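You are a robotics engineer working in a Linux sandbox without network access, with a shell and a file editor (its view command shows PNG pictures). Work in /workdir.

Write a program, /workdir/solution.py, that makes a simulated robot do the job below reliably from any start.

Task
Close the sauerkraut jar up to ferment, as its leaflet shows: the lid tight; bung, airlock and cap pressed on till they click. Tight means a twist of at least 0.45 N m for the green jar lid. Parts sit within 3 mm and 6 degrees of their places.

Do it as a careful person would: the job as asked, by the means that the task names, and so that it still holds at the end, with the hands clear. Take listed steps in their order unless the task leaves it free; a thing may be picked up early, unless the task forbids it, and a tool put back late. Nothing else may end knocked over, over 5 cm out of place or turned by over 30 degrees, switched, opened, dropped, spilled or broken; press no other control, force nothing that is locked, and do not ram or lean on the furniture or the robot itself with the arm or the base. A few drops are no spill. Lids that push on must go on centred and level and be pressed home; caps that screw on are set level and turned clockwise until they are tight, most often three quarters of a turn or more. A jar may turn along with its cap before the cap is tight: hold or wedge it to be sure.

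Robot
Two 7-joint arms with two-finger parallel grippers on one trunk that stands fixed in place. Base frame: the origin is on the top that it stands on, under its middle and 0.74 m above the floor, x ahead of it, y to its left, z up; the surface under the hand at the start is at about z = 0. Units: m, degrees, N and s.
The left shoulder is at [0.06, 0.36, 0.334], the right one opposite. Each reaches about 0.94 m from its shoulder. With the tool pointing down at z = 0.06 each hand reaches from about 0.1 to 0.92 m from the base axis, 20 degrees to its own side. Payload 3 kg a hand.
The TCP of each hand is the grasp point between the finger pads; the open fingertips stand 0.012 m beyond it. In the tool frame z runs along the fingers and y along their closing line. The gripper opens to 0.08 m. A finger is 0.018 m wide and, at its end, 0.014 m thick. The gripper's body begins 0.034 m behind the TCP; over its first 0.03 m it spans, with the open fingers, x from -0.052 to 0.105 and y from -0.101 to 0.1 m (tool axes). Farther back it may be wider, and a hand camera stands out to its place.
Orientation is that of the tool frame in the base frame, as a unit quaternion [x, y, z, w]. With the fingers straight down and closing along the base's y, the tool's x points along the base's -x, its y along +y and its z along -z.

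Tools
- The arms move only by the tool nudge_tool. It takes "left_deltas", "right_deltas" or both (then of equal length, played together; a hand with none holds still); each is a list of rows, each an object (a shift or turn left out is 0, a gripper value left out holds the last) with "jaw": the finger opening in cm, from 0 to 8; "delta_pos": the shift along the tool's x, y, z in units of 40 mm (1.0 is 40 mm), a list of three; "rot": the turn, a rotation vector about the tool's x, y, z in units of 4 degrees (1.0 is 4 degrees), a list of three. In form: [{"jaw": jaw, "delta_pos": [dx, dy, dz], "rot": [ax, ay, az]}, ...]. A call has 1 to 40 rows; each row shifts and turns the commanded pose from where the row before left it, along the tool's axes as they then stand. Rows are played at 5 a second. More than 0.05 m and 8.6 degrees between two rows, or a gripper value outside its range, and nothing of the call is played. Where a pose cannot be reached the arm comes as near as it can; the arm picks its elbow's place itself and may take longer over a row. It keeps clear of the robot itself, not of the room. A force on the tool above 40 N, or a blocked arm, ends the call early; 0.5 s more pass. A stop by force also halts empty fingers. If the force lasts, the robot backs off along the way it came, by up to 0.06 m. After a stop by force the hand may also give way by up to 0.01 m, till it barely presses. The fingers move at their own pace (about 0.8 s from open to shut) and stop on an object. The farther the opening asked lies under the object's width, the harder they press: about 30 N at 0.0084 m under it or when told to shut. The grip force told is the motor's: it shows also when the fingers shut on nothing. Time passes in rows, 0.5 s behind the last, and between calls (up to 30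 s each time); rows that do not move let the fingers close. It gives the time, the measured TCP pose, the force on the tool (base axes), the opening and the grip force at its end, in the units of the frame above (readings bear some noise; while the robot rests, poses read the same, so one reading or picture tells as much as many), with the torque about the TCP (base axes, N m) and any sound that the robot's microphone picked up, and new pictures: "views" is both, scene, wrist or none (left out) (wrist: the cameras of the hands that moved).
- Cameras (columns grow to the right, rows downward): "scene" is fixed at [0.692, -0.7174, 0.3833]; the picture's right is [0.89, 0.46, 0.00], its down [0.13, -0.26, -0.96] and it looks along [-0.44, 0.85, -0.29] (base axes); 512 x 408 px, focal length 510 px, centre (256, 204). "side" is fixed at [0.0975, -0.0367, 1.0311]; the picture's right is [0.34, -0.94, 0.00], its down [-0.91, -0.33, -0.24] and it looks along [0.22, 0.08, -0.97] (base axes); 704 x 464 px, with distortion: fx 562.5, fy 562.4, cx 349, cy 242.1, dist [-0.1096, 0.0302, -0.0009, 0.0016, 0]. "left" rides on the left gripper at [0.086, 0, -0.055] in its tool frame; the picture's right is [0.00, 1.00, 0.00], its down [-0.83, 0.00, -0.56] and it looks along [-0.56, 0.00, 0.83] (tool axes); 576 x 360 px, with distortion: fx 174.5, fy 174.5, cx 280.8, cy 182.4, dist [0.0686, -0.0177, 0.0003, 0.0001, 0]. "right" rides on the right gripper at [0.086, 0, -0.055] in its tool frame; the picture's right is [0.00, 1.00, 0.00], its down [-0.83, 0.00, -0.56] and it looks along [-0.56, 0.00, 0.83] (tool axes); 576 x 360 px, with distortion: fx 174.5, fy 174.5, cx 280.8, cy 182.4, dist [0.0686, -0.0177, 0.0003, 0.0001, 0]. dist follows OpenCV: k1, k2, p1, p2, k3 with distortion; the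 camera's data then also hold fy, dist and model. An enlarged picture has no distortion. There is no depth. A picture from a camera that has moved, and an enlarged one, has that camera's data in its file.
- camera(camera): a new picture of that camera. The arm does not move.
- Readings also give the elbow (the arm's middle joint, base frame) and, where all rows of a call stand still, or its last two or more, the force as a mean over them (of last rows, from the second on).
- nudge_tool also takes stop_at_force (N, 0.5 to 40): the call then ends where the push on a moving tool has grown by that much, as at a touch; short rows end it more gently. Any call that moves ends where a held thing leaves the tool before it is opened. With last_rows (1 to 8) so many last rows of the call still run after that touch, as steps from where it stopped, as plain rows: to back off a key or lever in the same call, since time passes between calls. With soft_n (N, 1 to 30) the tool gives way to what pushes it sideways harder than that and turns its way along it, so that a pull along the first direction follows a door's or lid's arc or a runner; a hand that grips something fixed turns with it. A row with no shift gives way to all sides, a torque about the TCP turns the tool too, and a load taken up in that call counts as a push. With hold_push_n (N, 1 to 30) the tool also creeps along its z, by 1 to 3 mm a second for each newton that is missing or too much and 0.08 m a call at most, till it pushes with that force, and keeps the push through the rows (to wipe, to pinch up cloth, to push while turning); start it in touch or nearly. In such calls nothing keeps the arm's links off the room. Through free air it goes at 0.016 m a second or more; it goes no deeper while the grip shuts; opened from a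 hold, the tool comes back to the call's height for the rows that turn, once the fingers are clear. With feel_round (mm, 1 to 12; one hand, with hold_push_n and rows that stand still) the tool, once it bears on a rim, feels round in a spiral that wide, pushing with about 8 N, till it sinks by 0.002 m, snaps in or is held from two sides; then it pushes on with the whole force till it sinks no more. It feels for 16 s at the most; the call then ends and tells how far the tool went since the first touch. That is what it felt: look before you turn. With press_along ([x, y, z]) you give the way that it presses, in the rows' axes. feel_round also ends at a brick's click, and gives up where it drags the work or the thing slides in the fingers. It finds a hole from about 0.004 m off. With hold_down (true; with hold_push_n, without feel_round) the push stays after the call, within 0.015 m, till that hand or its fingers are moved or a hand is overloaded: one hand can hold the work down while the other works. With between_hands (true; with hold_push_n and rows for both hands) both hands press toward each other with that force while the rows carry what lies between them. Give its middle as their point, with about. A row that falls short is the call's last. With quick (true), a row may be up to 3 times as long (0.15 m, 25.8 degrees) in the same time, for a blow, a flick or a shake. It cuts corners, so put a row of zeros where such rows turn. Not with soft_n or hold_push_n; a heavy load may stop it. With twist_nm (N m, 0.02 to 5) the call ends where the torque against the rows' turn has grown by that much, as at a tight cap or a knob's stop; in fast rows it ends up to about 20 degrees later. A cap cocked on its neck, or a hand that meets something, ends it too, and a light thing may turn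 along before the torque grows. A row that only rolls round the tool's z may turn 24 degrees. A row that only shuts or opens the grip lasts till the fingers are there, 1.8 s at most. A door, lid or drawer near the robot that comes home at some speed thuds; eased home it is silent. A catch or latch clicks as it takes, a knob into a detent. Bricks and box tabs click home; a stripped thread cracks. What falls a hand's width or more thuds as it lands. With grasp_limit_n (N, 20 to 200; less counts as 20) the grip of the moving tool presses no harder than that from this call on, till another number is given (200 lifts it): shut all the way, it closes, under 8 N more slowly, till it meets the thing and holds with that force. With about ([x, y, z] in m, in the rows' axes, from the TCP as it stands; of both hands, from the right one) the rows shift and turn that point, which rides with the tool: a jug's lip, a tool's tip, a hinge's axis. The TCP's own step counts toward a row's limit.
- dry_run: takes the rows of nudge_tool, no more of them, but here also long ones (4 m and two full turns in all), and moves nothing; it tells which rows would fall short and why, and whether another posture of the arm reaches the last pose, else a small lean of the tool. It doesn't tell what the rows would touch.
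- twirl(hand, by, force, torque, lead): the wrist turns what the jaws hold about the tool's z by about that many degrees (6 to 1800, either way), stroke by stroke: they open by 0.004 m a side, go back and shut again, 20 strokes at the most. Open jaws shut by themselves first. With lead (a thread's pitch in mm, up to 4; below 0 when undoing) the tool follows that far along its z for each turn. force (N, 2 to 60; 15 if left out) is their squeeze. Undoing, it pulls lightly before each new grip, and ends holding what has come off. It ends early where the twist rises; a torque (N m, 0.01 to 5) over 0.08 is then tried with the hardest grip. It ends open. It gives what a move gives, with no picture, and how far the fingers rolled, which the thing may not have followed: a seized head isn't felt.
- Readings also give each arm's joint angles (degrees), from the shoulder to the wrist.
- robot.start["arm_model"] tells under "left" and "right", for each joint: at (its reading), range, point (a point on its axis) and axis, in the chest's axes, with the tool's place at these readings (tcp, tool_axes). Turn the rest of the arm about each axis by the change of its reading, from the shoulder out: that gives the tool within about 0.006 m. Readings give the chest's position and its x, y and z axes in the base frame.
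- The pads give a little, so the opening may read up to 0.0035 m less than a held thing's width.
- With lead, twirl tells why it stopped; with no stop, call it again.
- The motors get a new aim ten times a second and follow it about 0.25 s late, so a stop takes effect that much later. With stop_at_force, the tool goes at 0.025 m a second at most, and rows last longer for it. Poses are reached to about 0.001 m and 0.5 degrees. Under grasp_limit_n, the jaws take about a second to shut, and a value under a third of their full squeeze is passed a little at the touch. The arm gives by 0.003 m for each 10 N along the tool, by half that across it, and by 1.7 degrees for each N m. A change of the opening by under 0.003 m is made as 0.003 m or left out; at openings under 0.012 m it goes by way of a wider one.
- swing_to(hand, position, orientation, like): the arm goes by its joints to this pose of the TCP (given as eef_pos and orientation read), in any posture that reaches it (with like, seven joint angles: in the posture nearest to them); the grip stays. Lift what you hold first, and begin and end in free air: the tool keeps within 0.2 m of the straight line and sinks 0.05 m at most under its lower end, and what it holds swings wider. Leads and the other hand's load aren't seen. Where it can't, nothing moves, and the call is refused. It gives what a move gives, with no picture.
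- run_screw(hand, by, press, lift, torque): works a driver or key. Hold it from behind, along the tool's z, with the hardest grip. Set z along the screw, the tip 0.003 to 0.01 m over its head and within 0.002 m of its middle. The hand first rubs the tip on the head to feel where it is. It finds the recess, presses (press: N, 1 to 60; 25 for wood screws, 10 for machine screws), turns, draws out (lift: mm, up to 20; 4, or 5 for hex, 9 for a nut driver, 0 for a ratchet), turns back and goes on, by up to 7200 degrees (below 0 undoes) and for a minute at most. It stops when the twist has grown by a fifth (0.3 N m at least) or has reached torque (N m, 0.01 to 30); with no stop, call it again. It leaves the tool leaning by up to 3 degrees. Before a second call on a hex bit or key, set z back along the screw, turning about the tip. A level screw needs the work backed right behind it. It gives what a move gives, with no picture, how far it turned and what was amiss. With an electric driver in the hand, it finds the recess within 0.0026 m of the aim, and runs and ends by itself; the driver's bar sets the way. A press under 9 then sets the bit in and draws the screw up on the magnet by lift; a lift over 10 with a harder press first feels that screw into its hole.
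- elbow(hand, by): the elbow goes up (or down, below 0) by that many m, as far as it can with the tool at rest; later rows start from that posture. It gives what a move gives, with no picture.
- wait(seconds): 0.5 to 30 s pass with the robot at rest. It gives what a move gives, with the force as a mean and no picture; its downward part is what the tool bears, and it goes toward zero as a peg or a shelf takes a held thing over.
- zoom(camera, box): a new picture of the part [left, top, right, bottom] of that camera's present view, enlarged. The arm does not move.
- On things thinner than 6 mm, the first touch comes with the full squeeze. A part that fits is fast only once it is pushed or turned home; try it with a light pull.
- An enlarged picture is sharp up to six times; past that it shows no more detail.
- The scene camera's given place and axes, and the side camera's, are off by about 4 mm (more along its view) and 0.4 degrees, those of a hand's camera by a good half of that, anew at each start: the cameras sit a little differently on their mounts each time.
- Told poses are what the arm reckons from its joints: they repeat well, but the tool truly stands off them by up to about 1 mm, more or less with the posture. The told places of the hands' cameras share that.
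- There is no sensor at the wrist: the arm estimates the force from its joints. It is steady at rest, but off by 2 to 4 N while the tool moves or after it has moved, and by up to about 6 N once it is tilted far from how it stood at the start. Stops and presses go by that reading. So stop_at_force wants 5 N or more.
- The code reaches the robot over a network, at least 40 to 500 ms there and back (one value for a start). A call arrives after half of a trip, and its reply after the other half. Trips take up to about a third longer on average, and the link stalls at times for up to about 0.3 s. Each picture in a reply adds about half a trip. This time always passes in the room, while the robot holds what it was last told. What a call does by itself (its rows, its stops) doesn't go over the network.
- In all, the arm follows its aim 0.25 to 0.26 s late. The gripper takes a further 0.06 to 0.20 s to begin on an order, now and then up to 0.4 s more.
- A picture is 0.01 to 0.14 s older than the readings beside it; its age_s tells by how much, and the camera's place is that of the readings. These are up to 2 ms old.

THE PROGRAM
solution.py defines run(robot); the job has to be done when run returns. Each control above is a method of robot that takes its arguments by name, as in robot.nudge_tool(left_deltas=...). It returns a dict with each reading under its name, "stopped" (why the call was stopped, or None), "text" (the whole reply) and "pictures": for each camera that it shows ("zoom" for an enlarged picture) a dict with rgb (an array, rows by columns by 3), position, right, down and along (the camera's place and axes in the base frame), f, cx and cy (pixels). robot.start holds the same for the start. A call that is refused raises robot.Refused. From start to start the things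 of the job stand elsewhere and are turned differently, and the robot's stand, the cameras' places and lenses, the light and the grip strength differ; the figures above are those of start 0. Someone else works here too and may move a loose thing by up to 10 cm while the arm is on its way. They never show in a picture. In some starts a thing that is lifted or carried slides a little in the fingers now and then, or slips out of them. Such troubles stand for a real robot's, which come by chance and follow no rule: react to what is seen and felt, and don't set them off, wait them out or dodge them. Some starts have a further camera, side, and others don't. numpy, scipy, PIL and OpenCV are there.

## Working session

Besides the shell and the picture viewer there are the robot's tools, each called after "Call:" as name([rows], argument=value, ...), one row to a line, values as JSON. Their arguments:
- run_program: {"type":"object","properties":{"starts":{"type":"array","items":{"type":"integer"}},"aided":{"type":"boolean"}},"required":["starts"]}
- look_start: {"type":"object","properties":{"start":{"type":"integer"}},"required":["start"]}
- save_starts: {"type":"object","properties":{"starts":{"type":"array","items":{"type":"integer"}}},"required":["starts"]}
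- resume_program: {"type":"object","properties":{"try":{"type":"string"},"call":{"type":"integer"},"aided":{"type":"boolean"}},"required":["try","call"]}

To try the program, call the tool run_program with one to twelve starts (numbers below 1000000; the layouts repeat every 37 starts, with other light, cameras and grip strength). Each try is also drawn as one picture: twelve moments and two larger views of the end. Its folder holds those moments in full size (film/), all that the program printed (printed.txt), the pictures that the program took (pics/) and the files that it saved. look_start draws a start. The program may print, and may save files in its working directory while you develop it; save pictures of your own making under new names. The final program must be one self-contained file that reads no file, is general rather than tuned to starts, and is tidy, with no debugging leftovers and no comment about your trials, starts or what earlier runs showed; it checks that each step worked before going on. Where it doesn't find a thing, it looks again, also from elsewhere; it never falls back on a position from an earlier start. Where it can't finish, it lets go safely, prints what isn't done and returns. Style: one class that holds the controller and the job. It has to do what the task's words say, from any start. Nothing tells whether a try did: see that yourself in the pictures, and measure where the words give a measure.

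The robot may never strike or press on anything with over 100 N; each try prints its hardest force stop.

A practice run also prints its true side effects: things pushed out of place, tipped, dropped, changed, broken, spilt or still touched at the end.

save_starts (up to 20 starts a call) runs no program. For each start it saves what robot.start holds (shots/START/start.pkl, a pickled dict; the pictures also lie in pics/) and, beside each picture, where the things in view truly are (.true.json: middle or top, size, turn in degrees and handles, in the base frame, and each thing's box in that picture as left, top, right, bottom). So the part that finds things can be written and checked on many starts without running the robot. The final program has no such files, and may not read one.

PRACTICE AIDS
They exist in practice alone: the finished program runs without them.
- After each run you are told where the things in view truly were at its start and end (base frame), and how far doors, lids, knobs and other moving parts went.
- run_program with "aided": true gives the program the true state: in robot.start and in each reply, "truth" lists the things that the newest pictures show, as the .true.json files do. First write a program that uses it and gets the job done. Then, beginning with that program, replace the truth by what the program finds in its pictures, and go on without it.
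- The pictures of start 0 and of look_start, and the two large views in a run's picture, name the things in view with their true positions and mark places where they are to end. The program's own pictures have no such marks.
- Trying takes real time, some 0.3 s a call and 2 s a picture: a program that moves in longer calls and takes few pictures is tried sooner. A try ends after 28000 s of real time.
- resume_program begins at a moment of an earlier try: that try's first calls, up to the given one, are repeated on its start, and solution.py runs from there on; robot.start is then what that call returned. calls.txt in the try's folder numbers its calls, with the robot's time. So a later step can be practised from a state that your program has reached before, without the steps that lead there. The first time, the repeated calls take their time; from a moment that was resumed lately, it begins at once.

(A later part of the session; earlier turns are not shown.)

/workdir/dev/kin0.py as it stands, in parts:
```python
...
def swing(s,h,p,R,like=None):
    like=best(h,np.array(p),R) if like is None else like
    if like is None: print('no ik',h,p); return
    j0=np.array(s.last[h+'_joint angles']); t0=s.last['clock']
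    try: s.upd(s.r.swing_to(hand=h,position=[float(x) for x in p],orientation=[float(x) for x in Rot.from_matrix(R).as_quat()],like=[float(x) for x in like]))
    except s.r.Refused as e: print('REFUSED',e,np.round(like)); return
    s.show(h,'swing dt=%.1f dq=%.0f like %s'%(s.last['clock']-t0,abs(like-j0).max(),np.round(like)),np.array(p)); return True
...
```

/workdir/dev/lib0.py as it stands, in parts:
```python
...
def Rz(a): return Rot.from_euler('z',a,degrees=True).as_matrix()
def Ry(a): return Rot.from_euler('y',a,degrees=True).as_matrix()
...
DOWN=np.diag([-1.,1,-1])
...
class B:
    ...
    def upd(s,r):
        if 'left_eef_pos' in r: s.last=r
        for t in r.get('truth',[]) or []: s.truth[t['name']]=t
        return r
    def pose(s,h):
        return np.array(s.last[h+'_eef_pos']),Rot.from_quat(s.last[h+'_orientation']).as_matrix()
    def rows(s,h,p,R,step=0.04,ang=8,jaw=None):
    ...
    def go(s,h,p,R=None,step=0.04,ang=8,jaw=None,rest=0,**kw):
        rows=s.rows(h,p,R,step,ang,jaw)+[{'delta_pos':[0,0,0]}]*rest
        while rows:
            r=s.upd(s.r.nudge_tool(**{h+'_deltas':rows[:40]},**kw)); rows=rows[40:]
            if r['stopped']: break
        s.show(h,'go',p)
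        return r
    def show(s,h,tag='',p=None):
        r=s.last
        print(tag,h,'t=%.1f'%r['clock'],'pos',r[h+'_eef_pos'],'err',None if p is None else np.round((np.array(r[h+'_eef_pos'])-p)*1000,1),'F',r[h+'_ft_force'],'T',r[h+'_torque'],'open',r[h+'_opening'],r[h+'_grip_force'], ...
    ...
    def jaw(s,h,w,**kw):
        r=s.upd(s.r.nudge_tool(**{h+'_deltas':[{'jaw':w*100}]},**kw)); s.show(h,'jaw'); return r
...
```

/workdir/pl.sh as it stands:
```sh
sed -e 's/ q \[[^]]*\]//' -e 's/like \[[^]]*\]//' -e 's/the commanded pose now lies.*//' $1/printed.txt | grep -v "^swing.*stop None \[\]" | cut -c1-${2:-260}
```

Call:
resume_program(try="009_start15", call=76, aided=true)

```text
start 15: the program ran to its end; ended at 184 s after 40 calls; force stops 0; side effects: none; picture: runs/011_start15/film.png
truly, at the start (base frame, m): sauerkraut jar middle [0.347, 0.014, 0.059], turned 92.0 degrees; cabbage guard middle [0.255, 0.278, 0.027], turned 151.0 degrees; stoneware weight middle [0.305, 0.163, 0.024], turned -90.0 degrees; jar seal middle [0.46, 0.302, 0.015], turned 85.0 degrees; airlock bell middle [0.306, -0.098, 0.018], turned -109.0 degrees; green jar lid middle [0.43, 0.165, 0.028], turned -90.0 degrees; rubber bung middle [0.375, -0.195, 0.022], turned 24.0 degrees; airlock body middle [0.427, -0.078, 0.018], turned -151.0 degrees; airlock cap middle [0.291, -0.218, 0.016], turned -12.0 degrees; fermenting jar leaflet middle [0.625, 0.052, 0.133], turned -90.0 degrees; airlock board middle [0.363, -0.213, 0.017], turned -77.0 degrees; jar parts board middle [0.37, 0.225, 0.005], turned -90.0 degrees
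truly, at the end (base frame, m): sauerkraut jar middle [0.347, 0.015, 0.059], turned 90.0 degrees; cabbage guard middle [0.347, 0.016, 0.097], turned 149.0 degrees; stoneware weight middle [0.346, 0.016, 0.098], turned -92.0 degrees; airlock bell middle [0.306, -0.098, 0.018], turned -109.0 degrees; green jar lid middle [0.347, 0.015, 0.129], turned 136.0 degrees; rubber bung middle [0.375, -0.195, 0.022], turned 24.0 degrees; airlock body middle [0.427, -0.078, 0.018], turned -151.0 degrees; airlock cap middle [0.291, -0.218, 0.016], turned -12.0 degrees; jar parts board middle [0.37, 0.225, 0.005], turned -90.0 degrees; airlock board middle [0.363, -0.213, 0.017], turned -77.0 degrees; fermenting jar leaflet middle [0.625, 0.052, 0.133], turned -90.0 degrees
 88.9] stop None []
up right t=173.1 pos [0.3468, 0.0143, 0.1515] err None F [0.0, 0.8, -0.9] T [-0.12, -0.01, -0.15] open 0.0649 0.1 q [15.9, 6.3, 35.9, 143.1, -7.4, 31.6, 87.9] stop None []
go right t=176.8 pos [0.3467, 0.0151, 0.1525] err [-1.   0.6  0.1] F [1.0, 0.1, -0.9] T [0.03, -0.09, -0.12] open 0.0649 0.0 q [138.1, 54.0, -85.1, 137.2, 66.7, 61.4, 118.4] stop None ["right hand out of reach, approached as far as the arm can: row 11 (row 11: the arm would meet the robot's body; short by 0.0 m and 6.0 degrees)"]
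go right t=177.8 pos [0.347, 0.0146, 0.1523] err [-0.7  0.1  4.9] F [1.1, 0.1, -0.8] T [0.02, -0.08, -0.12] open 0.0649 0.0 q [138.0, 53.9, -85.1, 137.3, 66.6, 61.3, 118.4] stop None ["right hand out of reach, approached as far as the arm can: row 1 (row 1: the arm would meet the robot's body; short by 0.0 m and 8.0 degrees)"]
jaw right t=179.7 pos [0.3472, 0.0141, 0.1522] err None F [3.2, -0.6, -1.7] T [0.1, -0.09, -0.09] open 0.0469 38.0 q [138.0, 53.9, -85.1, 137.3, 66.6, 61.3, 118.6] stop None []
   TRUTH green jar lid [[0.347, 0.015, 0.129], 136.0, 0]
turn right t=181.1 pos [0.3473, 0.0141, 0.1521] err None F [0.3, -0.1, -1.6] T [0.09, -0.11, -0.09] open 0.0469 37.8 q [138.0, 53.9, -85.1, 137.2, 66.6, 61.3, 118.6] stop stopped in row 1 (right hand): the arm was blocked (arm near the robot's body); the commanded pose is now the measured one ["right hand out of reach, approached as far as the arm can: row 1 (row 1: the arm would meet the robot's body; short by 0.0 m and 5.0 degrees)", 'stops so far: 1', "stopped in row 1 (right hand): the arm was blocked (arm near the robot's body); the commanded pose is now the measured one"]
   TRUTH green jar lid [[0.347, 0.015, 0.129], 136.0, 0]
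   TRUTH sauerkraut jar [[0.347, 0.015, 0.059], 90.0, 0]
jaw right t=182.8 pos [0.3473, 0.0141, 0.1521] err None F [0.3, -0.1, -1.8] T [0.11, -0.12, -0.05] open 0.0649 0.0 q [138.0, 53.9, -85.1, 137.2, 66.6, 61.3, 118.6] stop None ['stops so far: 1']
go right t=183.8 pos [0.3471, 0.0141, 0.1675] err [ -0.2   0.  -64.6] F [0.0, 0.9, -0.6] T [-0.18, -0.03, -0.15] open 0.0649 0.1 q [139.5, 55.4, -88.1, 137.1, 66.1, 64.2, 118.7] stop None ["right hand out of reach, approached as far as the arm can: row 1 (row 1: the arm would meet the robot's body; short by 0.011 m and 0.0 degrees)", 'stops so far: 1']
   TRUTH green jar lid [[0.347, 0.015, 0.129], 136.0, 0]
   TRUTH sauerkraut jar [[0.347, 0.015, 0.059], 90.0, 0]
   TRUTH jar seal [[0.347, 0.016, 0.117], 83.0, 0]
```

```bash
cd /workdir && sed -i 's/^sed -e/sed -e '"'"'s\/^go \/go \/'"'"' -e/' pl.sh; sed -e 's/like \[[^]]*\]//' -e 's/the commanded pose now lies.*//' -e 's/ err None//' runs/011_start15/printed.txt | cut -c1-330 | head -42
```

```text
   TRUTH jar seal [[0.347, 0.014, 0.123], 85.0, 0]
go right t=128.8 pos [0.348, 0.0139, 0.1594] err [ 1.  -0.1 -0.6] F [0.0, 0.6, -0.9] T [-0.19, 0.03, 0.18] open 0.0717 0.1 q [37.9, 4.3, 14.4, 142.7, -2.4, 33.2, 34.1] stop None []
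go right t=132.0 pos [0.3472, 0.0131, 0.1406] err [ 0.2 -0.9 15.6] F [0.2, 0.0, 0.8] T [-0.11, -0.06, 0.1] open 0.0717 0.0 q [38.0, 6.9, 14.1, 143.1, -3.9, 30.4, 35.2] stop stopped in row 12 (right hand): the force on the tool changed by as much as was asked; 
   TRUTH jar seal [[0.347, 0.014, 0.122], 85.0, 0]
push8 right t=134.9 pos [0.3477, 0.0136, 0.139] F [-1.1, -1.7, 7.4] T [-0.24, 0.04, 0.08] open 0.0717 0.2 q [37.9, 7.2, 14.1, 143.0, -4.1, 30.1, 35.3] stop None []
   TRUTH jar seal [[0.347, 0.015, 0.12], 85.0, 0]
push15 right t=137.8 pos [0.3477, 0.0134, 0.1354] F [-1.6, -5.2, 13.1] T [0.02, -0.04, 0.11] open 0.0717 0.1 q [38.0, 7.7, 14.0, 143.2, -4.4, 29.3, 35.5] stop None []
   TRUTH jar seal [[0.347, 0.015, 0.117], 85.0, 0]
push25 right t=140.7 pos [0.3478, 0.0135, 0.1351] F [-2.6, -6.9, 23.0] T [0.11, 0.16, 0.09] open 0.0717 0.0 q [37.8, 7.8, 14.1, 143.1, -4.1, 29.2, 35.2] stop None []
   TRUTH jar seal [[0.347, 0.015, 0.117], 85.0, 0]
go right t=142.5 pos [0.3465, 0.0135, 0.2092] err [ -0.5  -0.5 -10.8] F [-0.2, 0.4, -0.6] T [-0.06, 0.05, -0.11] open 0.0717 0.1 q [37.3, -2.4, 15.3, 141.4, 0.6, 41.1, 32.5] stop None []
   TRUTH jar seal [[0.347, 0.015, 0.117], 85.0, 0]
swing dt=3.2 dq=72  right t=145.7 pos [0.4304, 0.1654, 0.2001] err [0.4 0.4 0.1] F [0.5, 0.0, 0.3] T [0.04, -0.02, -0.06] open 0.0717 0.1 q [37.9, 25.8, 18.8, 104.7, -10.7, 51.4, -38.6] stop None []
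go right t=147.3 pos [0.429, 0.1653, 0.076] err [-1.   0.3  0. ] F [-0.1, -0.1, -0.3] T [-0.08, -0.1, 0.05] open 0.069 0.1 q [39.8, 38.0, 15.8, 105.6, -15.2, 38.3, -35.3] stop None []
go right t=149.3 pos [0.4308, 0.1648, 0.0454] err [ 0.8 -0.2 -0.6] F [-0.4, 0.6, 0.2] T [-0.17, -0.05, 0.09] open 0.069 0.1 q [40.7, 41.7, 14.5, 104.5, -16.7, 35.7, -34.7] stop None []
jaw right t=151.2 pos [0.4306, 0.1647, 0.0459] F [-0.8, -1.7, -0.5] T [0.24, -0.07, -0.03] open 0.0466 38.1 q [40.7, 41.6, 14.6, 104.6, -16.6, 35.7, -34.7] stop None []
go right t=152.8 pos [0.4299, 0.1652, 0.1961] err [-0.1  0.2  0.1] F [-0.6, 0.4, -1.2] T [-0.02, -0.07, 0.03] open 0.0466 37.8 q [37.0, 26.2, 19.7, 104.9, -11.2, 51.0, -38.1] stop None []
swing dt=2.8 dq=64  right t=155.6 pos [0.3474, 0.0137, 0.1903] err [ 0.4 -0.3  0.3] F [0.4, 0.8, -1.2] T [-0.07, 0.17, 0.08] open 0.0466 38.7 q [-23.9, 0.6, 76.3, 141.9, -1.1, 38.3, -96.8] stop None []
go right t=156.7 pos [0.3466, 0.0146, 0.1592] err [-0.4  0.6 -0.8] F [0.2, 0.0, -1.0] T [0.05, 0.02, 0.19] open 0.0466 37.5 q [-16.5, 11.3, 67.3, 142.4, -18.6, 34.4, -84.2] stop None []
go right t=158.9 pos [0.347, 0.0139, 0.1493] err [ 0.  -0.1 19.3] F [1.7, -1.3, 0.1] T [-0.01, 0.2, 0.17] open 0.0462 35.6 q [-14.0, 13.6, 64.2, 142.3, -21.8, 33.6, -82.1] stop stopped in row 7 (right hand): the force on the tool changed by as much as was asked; 
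   TRUTH green jar lid [[0.347, 0.014, 0.131], -45.0, 0]
turn right t=162.6 pos [0.3474, 0.015, 0.1484] F [-2.6, -2.0, 6.9] T [-0.14, -0.16, 0.07] open 0.0462 35.3 q [-1.6, 9.8, 52.6, 142.6, -14.7, 32.2, -27.1] stop None []
   TRUTH green jar lid [[0.347, 0.015, 0.13], -104.0, 0]
   TRUTH sauerkraut jar [[0.347, 0.015, 0.059], 90.0, 0]
turn right t=166.3 pos [0.3479, 0.0145, 0.1475] F [-0.8, -4.4, 9.4] T [-0.05, -0.1, 0.07] open 0.0462 35.2 q [8.1, 8.2, 43.3, 142.7, -11.1, 31.7, 30.3] stop None []
   TRUTH green jar lid [[0.347, 0.015, 0.129], -164.0, 0]
   TRUTH sauerkraut jar [[0.347, 0.015, 0.059], 90.0, 0]
turn right t=169.9 pos [0.3477, 0.0145, 0.1465] F [1.3, -3.6, 8.6] T [-0.34, 0.1, 0.18] open 0.0462 35.4 q [16.2, 7.5, 35.4, 142.7, -8.8, 31.6, 88.8] stop None []
   TRUTH green jar lid [[0.347, 0.015, 0.129], 135.0, 0]
   TRUTH sauerkraut jar [[0.347, 0.015, 0.059], 90.0, 0]
jaw right t=172.1 pos [0.3477, 0.0145, 0.1464] F [-0.2, -0.1, 0.2] T [-0.05, -0.1, 0.12] open 0.0649 0.0 q [16.2, 7.5, 35.4, 142.7, -8.8, 31.6, 88.9] stop None []
up right t=173.1 pos [0.3468, 0.0143, 0.1515] F [0.0, 0.8, -0.9] T [-0.12, -0.01, -0.15] open 0.0649 0.1 q [15.9, 6.3, 35.9, 143.1, -7.4, 31.6, 87.9] stop None []
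go right t=176.8 pos [0.3467, 0.0151, 0.1525] err [-1.   0.6  0.1] F [1.0, 0.1, -0.9] T [0.03, -0.09, -0.12] open 0.0649 0.0 q [138.1, 54.0, -85.1, 137.2, 66.7, 61.4, 118.4] stop None ["right hand out of reach, approached as far as the arm can: row 11 (row 11: the arm would meet the robot's body; short by 0.0 m and 6.0 degrees)"
go right t=177.8 pos [0.347, 0.0146, 0.1523] err [-0.7  0.1  4.9] F [1.1, 0.1, -0.8] T [0.02, -0.08, -0.12] open 0.0649 0.0 q [138.0, 53.9, -85.1, 137.3, 66.6, 61.3, 118.4] stop None ["right hand out of reach, approached as far as the arm can: row 1 (row 1: the arm would meet the robot's body; short by 0.0 m and 8.0 degrees)"]
jaw right t=179.7 pos [0.3472, 0.0141, 0.1522] F [3.2, -0.6, -1.7] T [0.1, -0.09, -0.09] open 0.0469 38.0 q [138.0, 53.9, -85.1, 137.3, 66.6, 61.3, 118.6] stop None []
   TRUTH green jar lid [[0.347, 0.015, 0.129], 136.0, 0]
turn right t=181.1 pos [0.3473, 0.0141, 0.1521] F [0.3, -0.1, -1.6] T [0.09, -0.11, -0.09] open 0.0469 37.8 q [138.0, 53.9, -85.1, 137.2, 66.6, 61.3, 118.6] stop stopped in row 1 (right hand): the arm was blocked (arm near the robot's body); the commanded pose is now the measured one ["right hand out of reach, approached as far 
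   TRUTH green jar lid [[0.347, 0.015, 0.129], 136.0, 0]
   TRUTH sauerkraut jar [[0.347, 0.015, 0.059], 90.0, 0]
jaw right t=182.8 pos [0.3473, 0.0141, 0.1521] F [0.3, -0.1, -1.8] T [0.11, -0.12, -0.05] open 0.0649 0.0 q [138.0, 53.9, -85.1, 137.2, 66.6, 61.3, 118.6] stop None ['stops so far: 1']
go right t=183.8 pos [0.3471, 0.0141, 0.1675] err [ -0.2   0.  -64.6] F [0.0, 0.9, -0.6] T [-0.18, -0.03, -0.15] open 0.0649 0.1 q [139.5, 55.4, -88.1, 137.1, 66.1, 64.2, 118.7] stop None ["right hand out of reach, approached as far as the arm can: row 1 (row 1: the arm would meet the robot's body; short by 0.011 m and 0.0 degre
   TRUTH green jar lid [[0.347, 0.015, 0.129], 136.0, 0]
```

```bash
cd /workdir && grep -n "173.1\|172.1" runs/011_start15/calls.txt; cat > dev/e7.py <<'EOF'
def run(robot):
    b=B(robot)
    b.upd(robot.camera(camera='side')); b.upd(robot.camera(camera='scene'))
    T=lambda n:np.array(b.truth[n]['centre'])
    def tr(*ns):
        b.upd(robot.camera(camera='side'))
        for n in ns: print('   TRUTH',n,[b.truth[n][k] for k in('centre','yaw','tilt')])
    h='right'
    jar=np.array([0.347,0.0145,0])
    def N(tag,rows,**kw):
        r=b.upd(robot.nudge_tool(right_deltas=rows,**kw)); b.show(h,tag); return r
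    z=0.1465
    for k in range(4):
        N('back',[{'rot':[0,0,-4.5]}]*10)
        b.go(h,jar+[0,0,z+0.0005]); b.jaw(h,0); tr('green jar lid')
        for i in range(6):
            r=N('turn',[{'rot':[0,0,1.0]}]*7+[{'rot':[0,0,.5]}]+[{}]*2,hold_push_n=8,twist_nm=0.7); tr('green jar lid','sauerkraut jar')
            if r['stopped']: break
        if r['stopped'] or abs(b.truth['sauerkraut jar']['yaw']-90)>10: break
        b.jaw(h,0.065); z=b.pose(h)[0][2]; N('up',[{'delta_pos':[0,0,-0.2]}])
    b.jaw(h,0.065); p,R=b.pose(h); b.go(h,p+[0,0,0.08],R); tr('green jar lid','sauerkraut jar','jar seal')
EOF
cat dev/lib0.py dev/kin0.py dev/e7.py > solution.py
```

```text
106:106 172.1 s nudge_tool
107:107 173.1 s nudge_tool
```

Call:
resume_program(try="011_start15", call=107, aided=true)

```text
start 15: the program ran to its end; ended at 261 s after 57 calls; force stops 0; side effects: none; picture: runs/012_start15/film.png
truly, at the start (base frame, m): sauerkraut jar middle [0.347, 0.014, 0.059], turned 92.0 degrees; cabbage guard middle [0.255, 0.278, 0.027], turned 151.0 degrees; stoneware weight middle [0.305, 0.163, 0.024], turned -90.0 degrees; jar seal middle [0.46, 0.302, 0.015], turned 85.0 degrees; airlock bell middle [0.306, -0.098, 0.018], turned -109.0 degrees; green jar lid middle [0.43, 0.165, 0.028], turned -90.0 degrees; rubber bung middle [0.375, -0.195, 0.022], turned 24.0 degrees; airlock body middle [0.427, -0.078, 0.018], turned -151.0 degrees; airlock cap middle [0.291, -0.218, 0.016], turned -12.0 degrees; fermenting jar leaflet middle [0.625, 0.052, 0.133], turned -90.0 degrees; airlock board middle [0.363, -0.213, 0.017], turned -77.0 degrees; jar parts board middle [0.37, 0.225, 0.005], turned -90.0 degrees
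truly, at the end (base frame, m): sauerkraut jar middle [0.347, 0.015, 0.059], turned -83.0 degrees; cabbage guard middle [0.347, 0.014, 0.097], turned -24.0 degrees; stoneware weight middle [0.347, 0.014, 0.098], turned 95.0 degrees; airlock bell middle [0.306, -0.098, 0.018], turned -109.0 degrees; green jar lid middle [0.347, 0.015, 0.124], turned -43.0 degrees; rubber bung middle [0.375, -0.195, 0.022], turned 24.0 degrees; airlock body middle [0.427, -0.078, 0.018], turned -151.0 degrees; airlock cap middle [0.291, -0.218, 0.016], turned -12.0 degrees; jar parts board middle [0.37, 0.225, 0.005], turned -90.0 degrees; fermenting jar leaflet middle [0.625, 0.052, 0.133], turned -90.0 degrees; airlock board middle [0.363, -0.213, 0.017], turned -77.0 degrees
, -89.8] stop None []
jaw right t=237.1 pos [0.347, 0.0148, 0.1427] err None F [0.6, 0.7, -1.4] T [-0.01, 0.09, 0.12] open 0.0459 37.9 q [11.3, 8.6, 40.0, 142.9, -10.8, 30.7, -89.8] stop None []
   TRUTH green jar lid [[0.347, 0.015, 0.124], 135.0, 0]
turn right t=240.4 pos [0.3473, 0.0149, 0.1425] err None F [0.8, 0.8, 6.7] T [-0.26, -0.06, 0.21] open 0.0459 38.3 q [15.3, 8.2, 36.2, 142.9, -10.0, 30.6, -60.8] stop None []
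   TRUTH green jar lid [[0.347, 0.015, 0.124], 106.0, 0]
   TRUTH sauerkraut jar [[0.347, 0.015, 0.059], 66.0, 0]
turn right t=243.7 pos [0.347, 0.0147, 0.1425] err None F [-0.2, 2.3, 6.7] T [-0.16, 0.15, 0.27] open 0.0459 37.9 q [18.7, 7.8, 32.9, 143.1, -8.4, 30.1, -31.7] stop None []
   TRUTH green jar lid [[0.347, 0.015, 0.124], 76.0, 0]
   TRUTH sauerkraut jar [[0.347, 0.015, 0.059], 37.0, 0]
turn right t=246.9 pos [0.3468, 0.0149, 0.1424] err None F [-0.4, -1.3, 9.6] T [-0.15, -0.02, 0.09] open 0.0459 38.1 q [22.2, 7.5, 29.6, 143.2, -7.6, 30.0, -2.1] stop None []
   TRUTH green jar lid [[0.346, 0.015, 0.124], 46.0, 0]
   TRUTH sauerkraut jar [[0.346, 0.015, 0.059], 7.0, 0]
turn right t=250.2 pos [0.3465, 0.0152, 0.1423] err None F [-1.9, -1.5, 7.7] T [-0.01, -0.07, 0.15] open 0.0459 37.9 q [25.4, 7.3, 26.5, 143.1, -6.8, 30.2, 27.3] stop None []
   TRUTH green jar lid [[0.346, 0.015, 0.124], 16.0, 0]
   TRUTH sauerkraut jar [[0.346, 0.015, 0.059], -23.0, 0]
turn right t=253.5 pos [0.3474, 0.0144, 0.1424] err None F [1.1, -0.7, 8.9] T [-0.1, 0.01, 0.28] open 0.0459 38.4 q [28.4, 7.2, 23.5, 143.0, -5.9, 30.4, 56.6] stop None []
   TRUTH green jar lid [[0.347, 0.015, 0.124], -14.0, 0]
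   TRUTH sauerkraut jar [[0.347, 0.015, 0.059], -53.0, 0]
turn right t=256.8 pos [0.3469, 0.0154, 0.1421] err None F [0.2, 1.2, 8.7] T [-0.16, 0.07, 0.45] open 0.0459 37.8 q [31.3, 7.1, 20.8, 143.0, -5.0, 30.3, 85.6] stop None []
   TRUTH green jar lid [[0.347, 0.015, 0.124], -43.0, 0]
   TRUTH sauerkraut jar [[0.347, 0.015, 0.059], -83.0, 0]
jaw right t=259.3 pos [0.3468, 0.0153, 0.142] err None F [0.7, -0.3, -0.1] T [-0.02, 0.03, 0.15] open 0.0649 0.1 q [31.3, 7.1, 20.8, 143.0, -5.0, 30.3, 85.6] stop None []
go right t=260.5 pos [0.3463, 0.0147, 0.2202] err [-0.5 -0.6 -1.8] F [-0.7, -0.5, -1.4] T [-0.04, -0.16, -0.1] open 0.0649 0.0 q [30.9, -3.8, 21.8, 141.1, 2.1, 42.3, 81.1] stop None []
   TRUTH green jar lid [[0.347, 0.015, 0.124], -43.0, 0]
   TRUTH sauerkraut jar [[0.347, 0.015, 0.059], -83.0, 0]
   TRUTH jar seal [[0.347, 0.015, 0.117], -90.0, 0]
```

```bash
cd /workdir; cat > pl.sh <<'EOF'
sed -e 's/ q \[[^]]*\]//' -e 's/like \[[^]]*\]//' -e 's/the commanded pose now lies.*//' -e 's/ err None//' -e 's/ stop None \[\]//' -e 's/ right t=/ t=/' $1/printed.txt | cut -c1-${2:-260}
EOF
sh pl.sh runs/012_start15
```

```text
back t=176.8 pos [0.3467, 0.0142, 0.1521] F [1.0, 0.1, -1.2] T [0.12, -0.06, 0.0] open 0.0649 0.0
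go t=177.8 pos [0.3473, 0.0153, 0.1466] err [ 0.3  0.8 -0.4] F [0.2, 0.2, -0.2] T [-0.12, 0.02, 0.1] open 0.0649 0.0
jaw t=179.9 pos [0.347, 0.0149, 0.1465] F [-0.2, 0.3, -0.9] T [-0.03, 0.01, 0.07] open 0.0462 38.0
   TRUTH green jar lid [[0.347, 0.015, 0.129], 135.0, 0]
turn t=183.2 pos [0.347, 0.015, 0.1459] F [-3.6, -1.8, 8.6] T [-0.2, -0.43, 0.25] open 0.0462 38.1
   TRUTH green jar lid [[0.347, 0.015, 0.128], 105.0, 0]
   TRUTH sauerkraut jar [[0.347, 0.015, 0.059], 90.0, 0]
turn t=186.5 pos [0.3472, 0.0151, 0.1455] F [-1.7, -2.4, 6.9] T [-0.1, -0.29, 0.26] open 0.0462 38.1
   TRUTH green jar lid [[0.347, 0.015, 0.128], 76.0, 0]
   TRUTH sauerkraut jar [[0.347, 0.015, 0.059], 90.0, 0]
turn t=189.8 pos [0.3477, 0.015, 0.1453] F [-1.0, -3.6, 10.1] T [-0.22, -0.22, 0.08] open 0.0462 38.1
   TRUTH green jar lid [[0.347, 0.015, 0.127], 45.0, 0]
   TRUTH sauerkraut jar [[0.347, 0.015, 0.059], 90.0, 0]
turn t=193.1 pos [0.3479, 0.0149, 0.1449] F [0.5, -2.4, 7.5] T [-0.41, -0.19, 0.02] open 0.0462 38.3
   TRUTH green jar lid [[0.347, 0.015, 0.127], 15.0, 0]
   TRUTH sauerkraut jar [[0.347, 0.015, 0.059], 90.0, 0]
turn t=196.4 pos [0.3478, 0.0148, 0.1445] F [1.2, -1.9, 5.9] T [-0.46, -0.06, 0.11] open 0.0462 37.5
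   TRUTH green jar lid [[0.347, 0.015, 0.126], -15.0, 0]
   TRUTH sauerkraut jar [[0.347, 0.015, 0.059], 90.0, 0]
turn t=199.7 pos [0.3478, 0.0145, 0.1441] F [0.2, -3.7, 9.7] T [-0.35, 0.18, 0.13] open 0.0462 37.7
   TRUTH green jar lid [[0.347, 0.015, 0.126], -45.0, 0]
   TRUTH sauerkraut jar [[0.347, 0.015, 0.059], 90.0, 0]
jaw t=201.8 pos [0.3477, 0.0145, 0.144] F [-0.2, 0.1, -0.6] T [-0.04, 0.01, 0.06] open 0.0649 0.0
up t=202.8 pos [0.3467, 0.0144, 0.1479] F [0.0, -0.4, -0.9] T [0.14, -0.04, -0.16] open 0.0649 0.1
back t=205.6 pos [0.3472, 0.0149, 0.1483] F [0.1, 1.1, -0.4] T [-0.03, -0.05, -0.06] open 0.0649 0.0
go t=206.6 pos [0.3468, 0.0146, 0.1448] err [-0.2  0.1  0.3] F [0.2, -0.6, -0.6] T [0.11, 0.04, 0.05] open 0.0649 0.1
jaw t=208.5 pos [0.347, 0.0149, 0.1447] F [0.9, 2.7, -0.9] T [0.1, -0.06, 0.05] open 0.0459 37.9
   TRUTH green jar lid [[0.347, 0.015, 0.126], -45.0, 0]
turn t=211.8 pos [0.3471, 0.015, 0.1443] F [-0.1, -0.3, 6.5] T [0.11, 0.11, 0.04] open 0.0459 37.9
   TRUTH green jar lid [[0.347, 0.015, 0.126], -75.0, 0]
   TRUTH sauerkraut jar [[0.347, 0.015, 0.059], 90.0, 0]
turn t=215.1 pos [0.3474, 0.0149, 0.144] F [1.4, -2.2, 9.0] T [0.06, 0.21, 0.08] open 0.0459 38.1
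   TRUTH green jar lid [[0.347, 0.015, 0.125], -105.0, 0]
   TRUTH sauerkraut jar [[0.347, 0.015, 0.059], 90.0, 0]
turn t=218.4 pos [0.3476, 0.0149, 0.1436] F [1.7, -1.7, 9.9] T [-0.14, 0.07, 0.03] open 0.0459 37.7
   TRUTH green jar lid [[0.347, 0.015, 0.125], -135.0, 0]
   TRUTH sauerkraut jar [[0.347, 0.015, 0.059], 90.0, 0]
turn t=221.7 pos [0.3477, 0.0149, 0.143] F [2.4, 1.0, 8.2] T [-0.7, 0.01, 0.2] open 0.0459 37.7
   TRUTH green jar lid [[0.347, 0.015, 0.124], -165.0, 0]
   TRUTH sauerkraut jar [[0.347, 0.015, 0.059], 90.0, 0]
turn t=224.9 pos [0.3478, 0.0148, 0.1426] F [0.2, -0.1, 8.7] T [-0.38, -0.04, -0.01] open 0.0459 38.2
   TRUTH green jar lid [[0.347, 0.015, 0.124], 165.0, 0]
   TRUTH sauerkraut jar [[0.347, 0.015, 0.059], 90.0, 0]
turn t=228.2 pos [0.3477, 0.0144, 0.1422] F [-0.6, -3.2, 9.4] T [-0.27, 0.07, 0.17] open 0.0459 38.0
   TRUTH green jar lid [[0.347, 0.015, 0.124], 135.0, 0]
   TRUTH sauerkraut jar [[0.347, 0.015, 0.059], 90.0, 0]
jaw t=230.5 pos [0.3477, 0.0144, 0.1421] F [-0.4, -0.5, -0.4] T [0.1, -0.05, 0.05] open 0.0649 0.1
up t=231.5 pos [0.3466, 0.0146, 0.1469] F [0.2, -0.8, 0.1] T [0.11, -0.01, -0.08] open 0.0649 0.1
back t=234.3 pos [0.3469, 0.0143, 0.1468] F [0.2, 0.0, -0.8] T [-0.06, -0.09, -0.09] open 0.0649 0.1
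go t=235.4 pos [0.3469, 0.0146, 0.1426] err [-0.1  0.1  0. ] F [0.5, -1.2, -0.5] T [0.14, 0.11, 0.16] open 0.0649 0.0
jaw t=237.1 pos [0.347, 0.0148, 0.1427] F [0.6, 0.7, -1.4] T [-0.01, 0.09, 0.12] open 0.0459 37.9
   TRUTH green jar lid [[0.347, 0.015, 0.124], 135.0, 0]
turn t=240.4 pos [0.3473, 0.0149, 0.1425] F [0.8, 0.8, 6.7] T [-0.26, -0.06, 0.21] open 0.0459 38.3
   TRUTH green jar lid [[0.347, 0.015, 0.124], 106.0, 0]
   TRUTH sauerkraut jar [[0.347, 0.015, 0.059], 66.0, 0]
turn t=243.7 pos [0.347, 0.0147, 0.1425] F [-0.2, 2.3, 6.7] T [-0.16, 0.15, 0.27] open 0.0459 37.9
   TRUTH green jar lid [[0.347, 0.015, 0.124], 76.0, 0]
   TRUTH sauerkraut jar [[0.347, 0.015, 0.059], 37.0, 0]
turn t=246.9 pos [0.3468, 0.0149, 0.1424] F [-0.4, -1.3, 9.6] T [-0.15, -0.02, 0.09] open 0.0459 38.1
   TRUTH green jar lid [[0.346, 0.015, 0.124], 46.0, 0]
   TRUTH sauerkraut jar [[0.346, 0.015, 0.059], 7.0, 0]
turn t=250.2 pos [0.3465, 0.0152, 0.1423] F [-1.9, -1.5, 7.7] T [-0.01, -0.07, 0.15] open 0.0459 37.9
   TRUTH green jar lid [[0.346, 0.015, 0.124], 16.0, 0]
   TRUTH sauerkraut jar [[0.346, 0.015, 0.059], -23.0, 0]
turn t=253.5 pos [0.3474, 0.0144, 0.1424] F [1.1, -0.7, 8.9] T [-0.1, 0.01, 0.28] open 0.0459 38.4
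   TRUTH green jar lid [[0.347, 0.015, 0.124], -14.0, 0]
   TRUTH sauerkraut jar [[0.347, 0.015, 0.059], -53.0, 0]
turn t=256.8 pos [0.3469, 0.0154, 0.1421] F [0.2, 1.2, 8.7] T [-0.16, 0.07, 0.45] open 0.0459 37.8
   TRUTH green jar lid [[0.347, 0.015, 0.124], -43.0, 0]
   TRUTH sauerkraut jar [[0.347, 0.015, 0.059], -83.0, 0]
jaw t=259.3 pos [0.3468, 0.0153, 0.142] F [0.7, -0.3, -0.1] T [-0.02, 0.03, 0.15] open 0.0649 0.1
go t=260.5 pos [0.3463, 0.0147, 0.2202] err [-0.5 -0.6 -1.8] F [-0.7, -0.5, -1.4] T [-0.04, -0.16, -0.1] open 0.0649 0.0
   TRUTH green jar lid [[0.347, 0.015, 0.124], -43.0, 0]
   TRUTH sauerkraut jar [[0.347, 0.015, 0.059], -83.0, 0]
   TRUTH jar seal [[0.347, 0.015, 0.117], -90.0, 0]
```

```bash
cd /workdir && grep -n "237.1" runs/012_start15/calls.txt; cat > dev/e8.py <<'EOF'
def run(robot):
    b=B(robot)
    b.upd(robot.camera(camera='side')); b.upd(robot.camera(camera='scene'))
    def tr(*ns):
        b.upd(robot.camera(camera='side'))
        print('   TRUTH',[(n[-3:],[b.truth[n][k] for k in('centre','yaw','tilt')]) for n in ns])
    h='right'
    jar=np.array([0.347,0.0145,0])
    def N(tag,rows,h='right',**kw):
        r=b.upd(robot.nudge_tool(**{h+'_deltas':rows},**kw)); b.show(h,tag); return r
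    for f in (15,29):
        N('press',[{}]*6,hold_push_n=f)
        for i in range(2):
            r=N('turn%d'%f,[{'rot':[0,0,.5]}]*6+[{}]*3,hold_push_n=f,twist_nm=1.0); tr('green jar lid','sauerkraut jar')
    N('press',[{}]*6,hold_push_n=8)
    # wedge
    az=-75; tilt=35
    R=Rz(az)@Ry(-(90-tilt))@DOWN
    d=Rz(az)@np.array([1,0,0.])
    p=jar-d*0.075+[0,0,0.065]
    print('R',R.round(2))
    b.swing('left',p-d*0.12+[0,0,0.15],R)
    b.go('left',p,R,jaw=0.08)
    print(robot.dry_run(left_deltas=b.rows('left',p+d*0.03,R))['text'])
    b.go('left',p+d*0.035,R,step=0.002,stop_at_force=6); b.show('right','other'); tr('green jar lid','sauerkraut jar')
    for i in range(2):
        N('in',[{'delta_pos':list(R.T@d*0.002/0.04)},{},{}],h='left'); b.show('right','other')
    tr('green jar lid','sauerkraut jar')
    for i in range(10):
        r=N('turn',[{'rot':[0,0,.25]}]*3+[{}]*3); b.show('left','other'); tr('green jar lid','sauerkraut jar')
        if r['stopped'] or r['right_torque'][2]>1.6: break
    b.upd(robot.camera(camera='scene'))
EOF
cat dev/lib0.py dev/kin0.py dev/e8.py > solution.py
```

```text
148:148 237.1 s nudge_tool
```

Call:
resume_program(try="012_start15", call=148, aided=true)

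```text
start 15: the program ran to its end; ended at 324 s after 47 calls; force stops 1, the hardest at 40 N; side effects: kraut lid is still touched; picture: runs/013_start15/film.png
truly, at the start (base frame, m): sauerkraut jar middle [0.347, 0.014, 0.059], turned 92.0 degrees; cabbage guard middle [0.255, 0.278, 0.027], turned 151.0 degrees; stoneware weight middle [0.305, 0.163, 0.024], turned -90.0 degrees; jar seal middle [0.46, 0.302, 0.015], turned 85.0 degrees; airlock bell middle [0.306, -0.098, 0.018], turned -109.0 degrees; green jar lid middle [0.43, 0.165, 0.028], turned -90.0 degrees; rubber bung middle [0.375, -0.195, 0.022], turned 24.0 degrees; airlock body middle [0.427, -0.078, 0.018], turned -151.0 degrees; airlock cap middle [0.291, -0.218, 0.016], turned -12.0 degrees; fermenting jar leaflet middle [0.625, 0.052, 0.133], turned -90.0 degrees; airlock board middle [0.363, -0.213, 0.017], turned -77.0 degrees; jar parts board middle [0.37, 0.225, 0.005], turned -90.0 degrees
truly, at the end (base frame, m): sauerkraut jar middle [0.349, 0.018, 0.059], turned 31.0 degrees; cabbage guard middle [0.351, 0.019, 0.097], turned 91.0 degrees; stoneware weight middle [0.35, 0.02, 0.098], turned -150.0 degrees; airlock bell middle [0.306, -0.098, 0.018], turned -109.0 degrees; green jar lid middle [0.349, 0.018, 0.123], turned 70.0 degrees; rubber bung middle [0.375, -0.195, 0.022], turned 24.0 degrees; airlock body middle [0.427, -0.078, 0.018], turned -151.0 degrees; airlock cap middle [0.291, -0.218, 0.016], turned -12.0 degrees; jar parts board middle [0.37, 0.225, 0.005], turned -90.0 degrees; airlock board middle [0.363, -0.213, 0.017], turned -77.0 degrees; fermenting jar leaflet middle [0.625, 0.052, 0.133], turned -90.0 degrees
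0462 37.7 q [19.1, 8.4, 32.5, 142.8, -10.4, 29.1, -36.0] stop None ['stops so far: 1, the hardest at 40 N']
other left t=313.3 pos [0.316, 0.4573, 0.2677] err None F [0.9, 0.9, -2.1] T [-0.31, 0.19, -0.16] open 0.0799 0.0 q [19.1, -98.8, -68.0, 173.8, -58.8, 77.4, 17.0] stop None ['stops so far: 1, the hardest at 40 N']
   TRUTH [('lid', [[0.35, 0.019, 0.124], 82.0, 0]), ('jar', [[0.35, 0.019, 0.059], 43.0, 0])]
turn right t=315.8 pos [0.3497, 0.0191, 0.142] err None F [-0.2, 0.8, 5.2] T [-0.2, -0.14, 0.17] open 0.0459 37.7 q [19.5, 8.4, 32.1, 142.7, -10.5, 29.2, -33.0] stop None ['stops so far: 1, the hardest at 40 N']
other left t=315.8 pos [0.316, 0.4573, 0.2677] err None F [0.9, 1.0, -2.2] T [-0.32, 0.18, -0.16] open 0.0799 0.1 q [19.1, -98.8, -68.0, 173.8, -58.8, 77.4, 17.0] stop None ['stops so far: 1, the hardest at 40 N']
   TRUTH [('lid', [[0.35, 0.019, 0.124], 80.0, 0]), ('jar', [[0.35, 0.019, 0.059], 41.0, 0])]
turn right t=318.3 pos [0.3497, 0.0186, 0.1421] err None F [0.4, 2.3, 4.0] T [-0.18, -0.01, 0.2] open 0.0459 38.0 q [19.8, 8.3, 31.8, 142.8, -10.2, 29.2, -30.4] stop None ['stops so far: 1, the hardest at 40 N']
other left t=318.3 pos [0.316, 0.4573, 0.2677] err None F [1.0, 0.9, -2.1] T [-0.32, 0.19, -0.16] open 0.0799 0.1 q [19.1, -98.8, -68.0, 173.8, -58.8, 77.4, 17.0] stop None ['stops so far: 1, the hardest at 40 N']
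   TRUTH [('lid', [[0.35, 0.018, 0.124], 77.0, 0]), ('jar', [[0.35, 0.018, 0.059], 38.0, 0])]
turn right t=320.8 pos [0.3497, 0.0189, 0.1421] err None F [1.9, 2.3, 4.0] T [-0.24, 0.05, 0.16] open 0.0459 38.1 q [20.3, 8.3, 31.4, 142.7, -10.3, 29.3, -27.1] stop None ['stops so far: 1, the hardest at 40 N']
other left t=320.8 pos [0.316, 0.4573, 0.2677] err None F [1.0, 1.0, -2.2] T [-0.32, 0.18, -0.16] open 0.0799 0.2 q [19.1, -98.8, -68.0, 173.8, -58.8, 77.4, 17.0] stop None ['stops so far: 1, the hardest at 40 N']
   TRUTH [('lid', [[0.35, 0.019, 0.123], 73.0, 0]), ('jar', [[0.35, 0.019, 0.059], 34.0, 0])]
turn right t=323.3 pos [0.3494, 0.0185, 0.1421] err None F [0.8, -1.8, 5.9] T [-0.06, -0.22, 0.16] open 0.0459 38.0 q [20.6, 8.2, 31.1, 142.9, -10.1, 29.1, -24.2] stop None ['stops so far: 1, the hardest at 40 N']
other left t=323.3 pos [0.316, 0.4573, 0.2677] err None F [0.9, 1.0, -2.2] T [-0.32, 0.18, -0.16] open 0.0799 0.0 q [19.1, -98.8, -68.0, 173.8, -58.8, 77.4, 17.0] stop None ['stops so far: 1, the hardest at 40 N']
   TRUTH [('lid', [[0.349, 0.018, 0.123], 70.0, 0]), ('jar', [[0.349, 0.018, 0.059], 31.0, 0])]
```

```bash
cd /workdir; sh pl.sh runs/013_start15
```

```text
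press t=240.0 pos [0.3473, 0.0148, 0.1428] F [-3.5, -5.4, 15.7] T [-0.06, 0.06, 0.03] open 0.0459 37.7
turn15 t=243.0 pos [0.3477, 0.0161, 0.1424] F [-0.3, -0.3, 15.0] T [-0.15, 0.16, 0.55] open 0.0459 38.3
   TRUTH [('lid', [[0.348, 0.016, 0.123], 124.0, 0]), ('jar', [[0.348, 0.016, 0.059], 85.0, 0])]
turn15 t=246.1 pos [0.3479, 0.0157, 0.1423] F [2.7, -1.0, 14.0] T [-0.23, 0.2, 0.48] open 0.0459 37.8
   TRUTH [('lid', [[0.348, 0.016, 0.123], 113.0, 0]), ('jar', [[0.348, 0.016, 0.059], 73.0, 0])]
press t=248.6 pos [0.3479, 0.0158, 0.1423] F [-2.3, -8.4, 29.5] T [-0.24, 0.33, 0.39] open 0.0459 38.0
turn29 t=251.2 pos [0.3486, 0.0181, 0.142] F [-3.0, -0.1, 29.1] T [-0.05, -0.1, 0.63] open 0.0459 37.8
   TRUTH [('lid', [[0.349, 0.018, 0.123], 102.0, 0]), ('jar', [[0.349, 0.018, 0.059], 62.0, 0])]
turn29 t=252.9 pos [0.3484, 0.0181, 0.142] F [-3.4, -1.8, 2.5] T [-0.06, -0.23, 0.02] open 0.0462 38.1 stop stopped in row 3 (right hand): the force on the tool passed its limit at 40 N (the readings are from after the stop); the commanded pose is now the meas
   TRUTH [('lid', [[0.348, 0.018, 0.124], 101.0, 0]), ('jar', [[0.348, 0.018, 0.059], 61.0, 0])]
press t=255.4 pos [0.3483, 0.0182, 0.142] F [-4.4, -5.2, 9.0] T [-0.09, -0.03, -0.05] open 0.0462 37.9 stop None ['stops so far: 1, the hardest at 40 N']
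R [[-0.15  0.97  0.21]
 [ 0.55  0.26 -0.79]
 [-0.82  0.   -0.57]]
REFUSED it found no way there; nothing moved [  76.  -43.  -98.  167. -139.  -18.   43.]
go left t=258.7 pos [0.3117, 0.4624, 0.2702] err [-15.9 375.5 205.2] F [1.5, 0.8, -2.2] T [-0.13, 0.19, -0.12] open 0.0799 0.1 stop None ['left hand out of reach, approached as far as the arm can: row 8 (row 8: joint 2, 4 at its end (1 is at the shoulder); sho
left hand would fall short: row 1, 2, 3, 4, 5, 6, 7, 8, 9, 10, 11, 12 (row 1: joint 2, 4 at its end (1 is at the shoulder); short by 0.036 m and 6.0 degrees; another posture of the arm reaches the last pose)
go left t=295.1 pos [0.316, 0.4573, 0.2677] err [-20.6 404.2 202.7] F [0.8, 1.0, -2.1] T [-0.32, 0.19, -0.17] open 0.0799 0.1 stop None ['stops so far: 1, the hardest at 40 N']
other t=295.1 pos [0.3487, 0.0193, 0.142] F [-2.9, -3.6, 8.1] T [-0.02, 0.05, 0.0] open 0.0459 38.2 stop None ['stops so far: 1, the hardest at 40 N']
   TRUTH [('lid', [[0.349, 0.019, 0.123], 100.0, 0]), ('jar', [[0.349, 0.019, 0.059], 61.0, 0])]
in left t=297.0 pos [0.316, 0.4573, 0.2677] F [0.8, 1.0, -2.0] T [-0.31, 0.19, -0.15] open 0.0799 0.0 stop None ['stops so far: 1, the hardest at 40 N']
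other t=297.0 pos [0.3487, 0.0193, 0.142] F [-2.8, -3.5, 8.1] T [-0.04, 0.05, 0.0] open 0.0459 38.5 stop None ['stops so far: 1, the hardest at 40 N']
in left t=298.4 pos [0.316, 0.4573, 0.2677] F [0.9, 1.0, -2.1] T [-0.31, 0.19, -0.16] open 0.0799 0.0 stop None ['stops so far: 1, the hardest at 40 N']
other t=298.4 pos [0.3487, 0.0193, 0.142] F [-2.7, -3.3, 7.7] T [-0.03, -0.05, -0.05] open 0.0459 38.4 stop None ['stops so far: 1, the hardest at 40 N']
   TRUTH [('lid', [[0.349, 0.019, 0.123], 100.0, 0]), ('jar', [[0.349, 0.019, 0.059], 61.0, 0])]
turn t=300.9 pos [0.349, 0.0193, 0.142] F [0.4, 1.2, 6.6] T [-0.18, 0.12, 0.41] open 0.0459 38.1 stop None ['stops so far: 1, the hardest at 40 N']
other left t=300.9 pos [0.316, 0.4573, 0.2677] F [0.9, 1.0, -2.0] T [-0.32, 0.19, -0.16] open 0.0799 0.1 stop None ['stops so far: 1, the hardest at 40 N']
   TRUTH [('lid', [[0.349, 0.019, 0.123], 98.0, 0]), ('jar', [[0.349, 0.019, 0.059], 59.0, 0])]
turn t=303.4 pos [0.3499, 0.0195, 0.1418] F [0.3, 2.3, 5.1] T [-0.27, -0.23, 0.27] open 0.0462 38.2 stop None ['stops so far: 1, the hardest at 40 N']
other left t=303.4 pos [0.316, 0.4573, 0.2677] F [0.9, 1.0, -2.2] T [-0.32, 0.18, -0.15] open 0.0799 0.1 stop None ['stops so far: 1, the hardest at 40 N']
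   TRUTH [('lid', [[0.35, 0.019, 0.124], 95.0, 0]), ('jar', [[0.35, 0.019, 0.059], 56.0, 0])]
turn t=305.9 pos [0.3498, 0.0195, 0.1418] F [1.8, 0.3, 3.8] T [-0.08, -0.48, 0.09] open 0.0462 38.1 stop None ['stops so far: 1, the hardest at 40 N']
other left t=305.9 pos [0.316, 0.4573, 0.2677] F [0.8, 1.1, -2.1] T [-0.33, 0.18, -0.16] open 0.0799 0.0 stop None ['stops so far: 1, the hardest at 40 N']
   TRUTH [('lid', [[0.35, 0.019, 0.124], 92.0, 0]), ('jar', [[0.35, 0.019, 0.059], 53.0, 0])]
turn t=308.4 pos [0.3497, 0.0192, 0.1417] F [1.2, 0.3, 4.4] T [-0.25, -0.34, 0.22] open 0.0462 37.9 stop None ['stops so far: 1, the hardest at 40 N']
other left t=308.4 pos [0.3159, 0.4573, 0.2677] F [0.8, 1.0, -2.3] T [-0.32, 0.16, -0.16] open 0.0799 0.1 stop None ['stops so far: 1, the hardest at 40 N']
   TRUTH [('lid', [[0.35, 0.019, 0.124], 89.0, 0]), ('jar', [[0.35, 0.019, 0.059], 50.0, 0])]
turn t=310.8 pos [0.3495, 0.019, 0.1418] F [-0.2, -0.4, 3.6] T [-0.03, -0.42, 0.26] open 0.0462 37.6 stop None ['stops so far: 1, the hardest at 40 N']
other left t=310.8 pos [0.316, 0.4572, 0.2677] F [0.9, 1.0, -2.2] T [-0.32, 0.18, -0.16] open 0.0799 0.1 stop None ['stops so far: 1, the hardest at 40 N']
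   TRUTH [('lid', [[0.35, 0.019, 0.124], 86.0, 0]), ('jar', [[0.35, 0.019, 0.059], 47.0, 0])]
turn t=313.3 pos [0.3497, 0.0187, 0.142] F [1.2, -1.9, 4.9] T [-0.14, -0.33, 0.03] open 0.0462 37.7 stop None ['stops so far: 1, the hardest at 40 N']
other left t=313.3 pos [0.316, 0.4573, 0.2677] F [0.9, 0.9, -2.1] T [-0.31, 0.19, -0.16] open 0.0799 0.0 stop None ['stops so far: 1, the hardest at 40 N']
   TRUTH [('lid', [[0.35, 0.019, 0.124], 82.0, 0]), ('jar', [[0.35, 0.019, 0.059], 43.0, 0])]
turn t=315.8 pos [0.3497, 0.0191, 0.142] F [-0.2, 0.8, 5.2] T [-0.2, -0.14, 0.17] open 0.0459 37.7 stop None ['stops so far: 1, the hardest at 40 N']
other left t=315.8 pos [0.316, 0.4573, 0.2677] F [0.9, 1.0, -2.2] T [-0.32, 0.18, -0.16] open 0.0799 0.1 stop None ['stops so far: 1, the hardest at 40 N']
   TRUTH [('lid', [[0.35, 0.019, 0.124], 80.0, 0]), ('jar', [[0.35, 0.019, 0.059], 41.0, 0])]
turn t=318.3 pos [0.3497, 0.0186, 0.1421] F [0.4, 2.3, 4.0] T [-0.18, -0.01, 0.2] open 0.0459 38.0 stop None ['stops so far: 1, the hardest at 40 N']
other left t=318.3 pos [0.316, 0.4573, 0.2677] F [1.0, 0.9, -2.1] T [-0.32, 0.19, -0.16] open 0.0799 0.1 stop None ['stops so far: 1, the hardest at 40 N']
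   TRUTH [('lid', [[0.35, 0.018, 0.124], 77.0, 0]), ('jar', [[0.35, 0.018, 0.059], 38.0, 0])]
turn t=320.8 pos [0.3497, 0.0189, 0.1421] F [1.9, 2.3, 4.0] T [-0.24, 0.05, 0.16] open 0.0459 38.1 stop None ['stops so far: 1, the hardest at 40 N']
other left t=320.8 pos [0.316, 0.4573, 0.2677] F [1.0, 1.0, -2.2] T [-0.32, 0.18, -0.16] open 0.0799 0.2 stop None ['stops so far: 1, the hardest at 40 N']
   TRUTH [('lid', [[0.35, 0.019, 0.123], 73.0, 0]), ('jar', [[0.35, 0.019, 0.059], 34.0, 0])]
turn t=323.3 pos [0.3494, 0.0185, 0.1421] F [0.8, -1.8, 5.9] T [-0.06, -0.22, 0.16] open 0.0459 38.0 stop None ['stops so far: 1, the hardest at 40 N']
other left t=323.3 pos [0.316, 0.4573, 0.2677] F [0.9, 1.0, -2.2] T [-0.32, 0.18, -0.16] open 0.0799 0.0 stop None ['stops so far: 1, the hardest at 40 N']
   TRUTH [('lid', [[0.349, 0.018, 0.123], 70.0, 0]), ('jar', [[0.349, 0.018, 0.059], 31.0, 0])]
```

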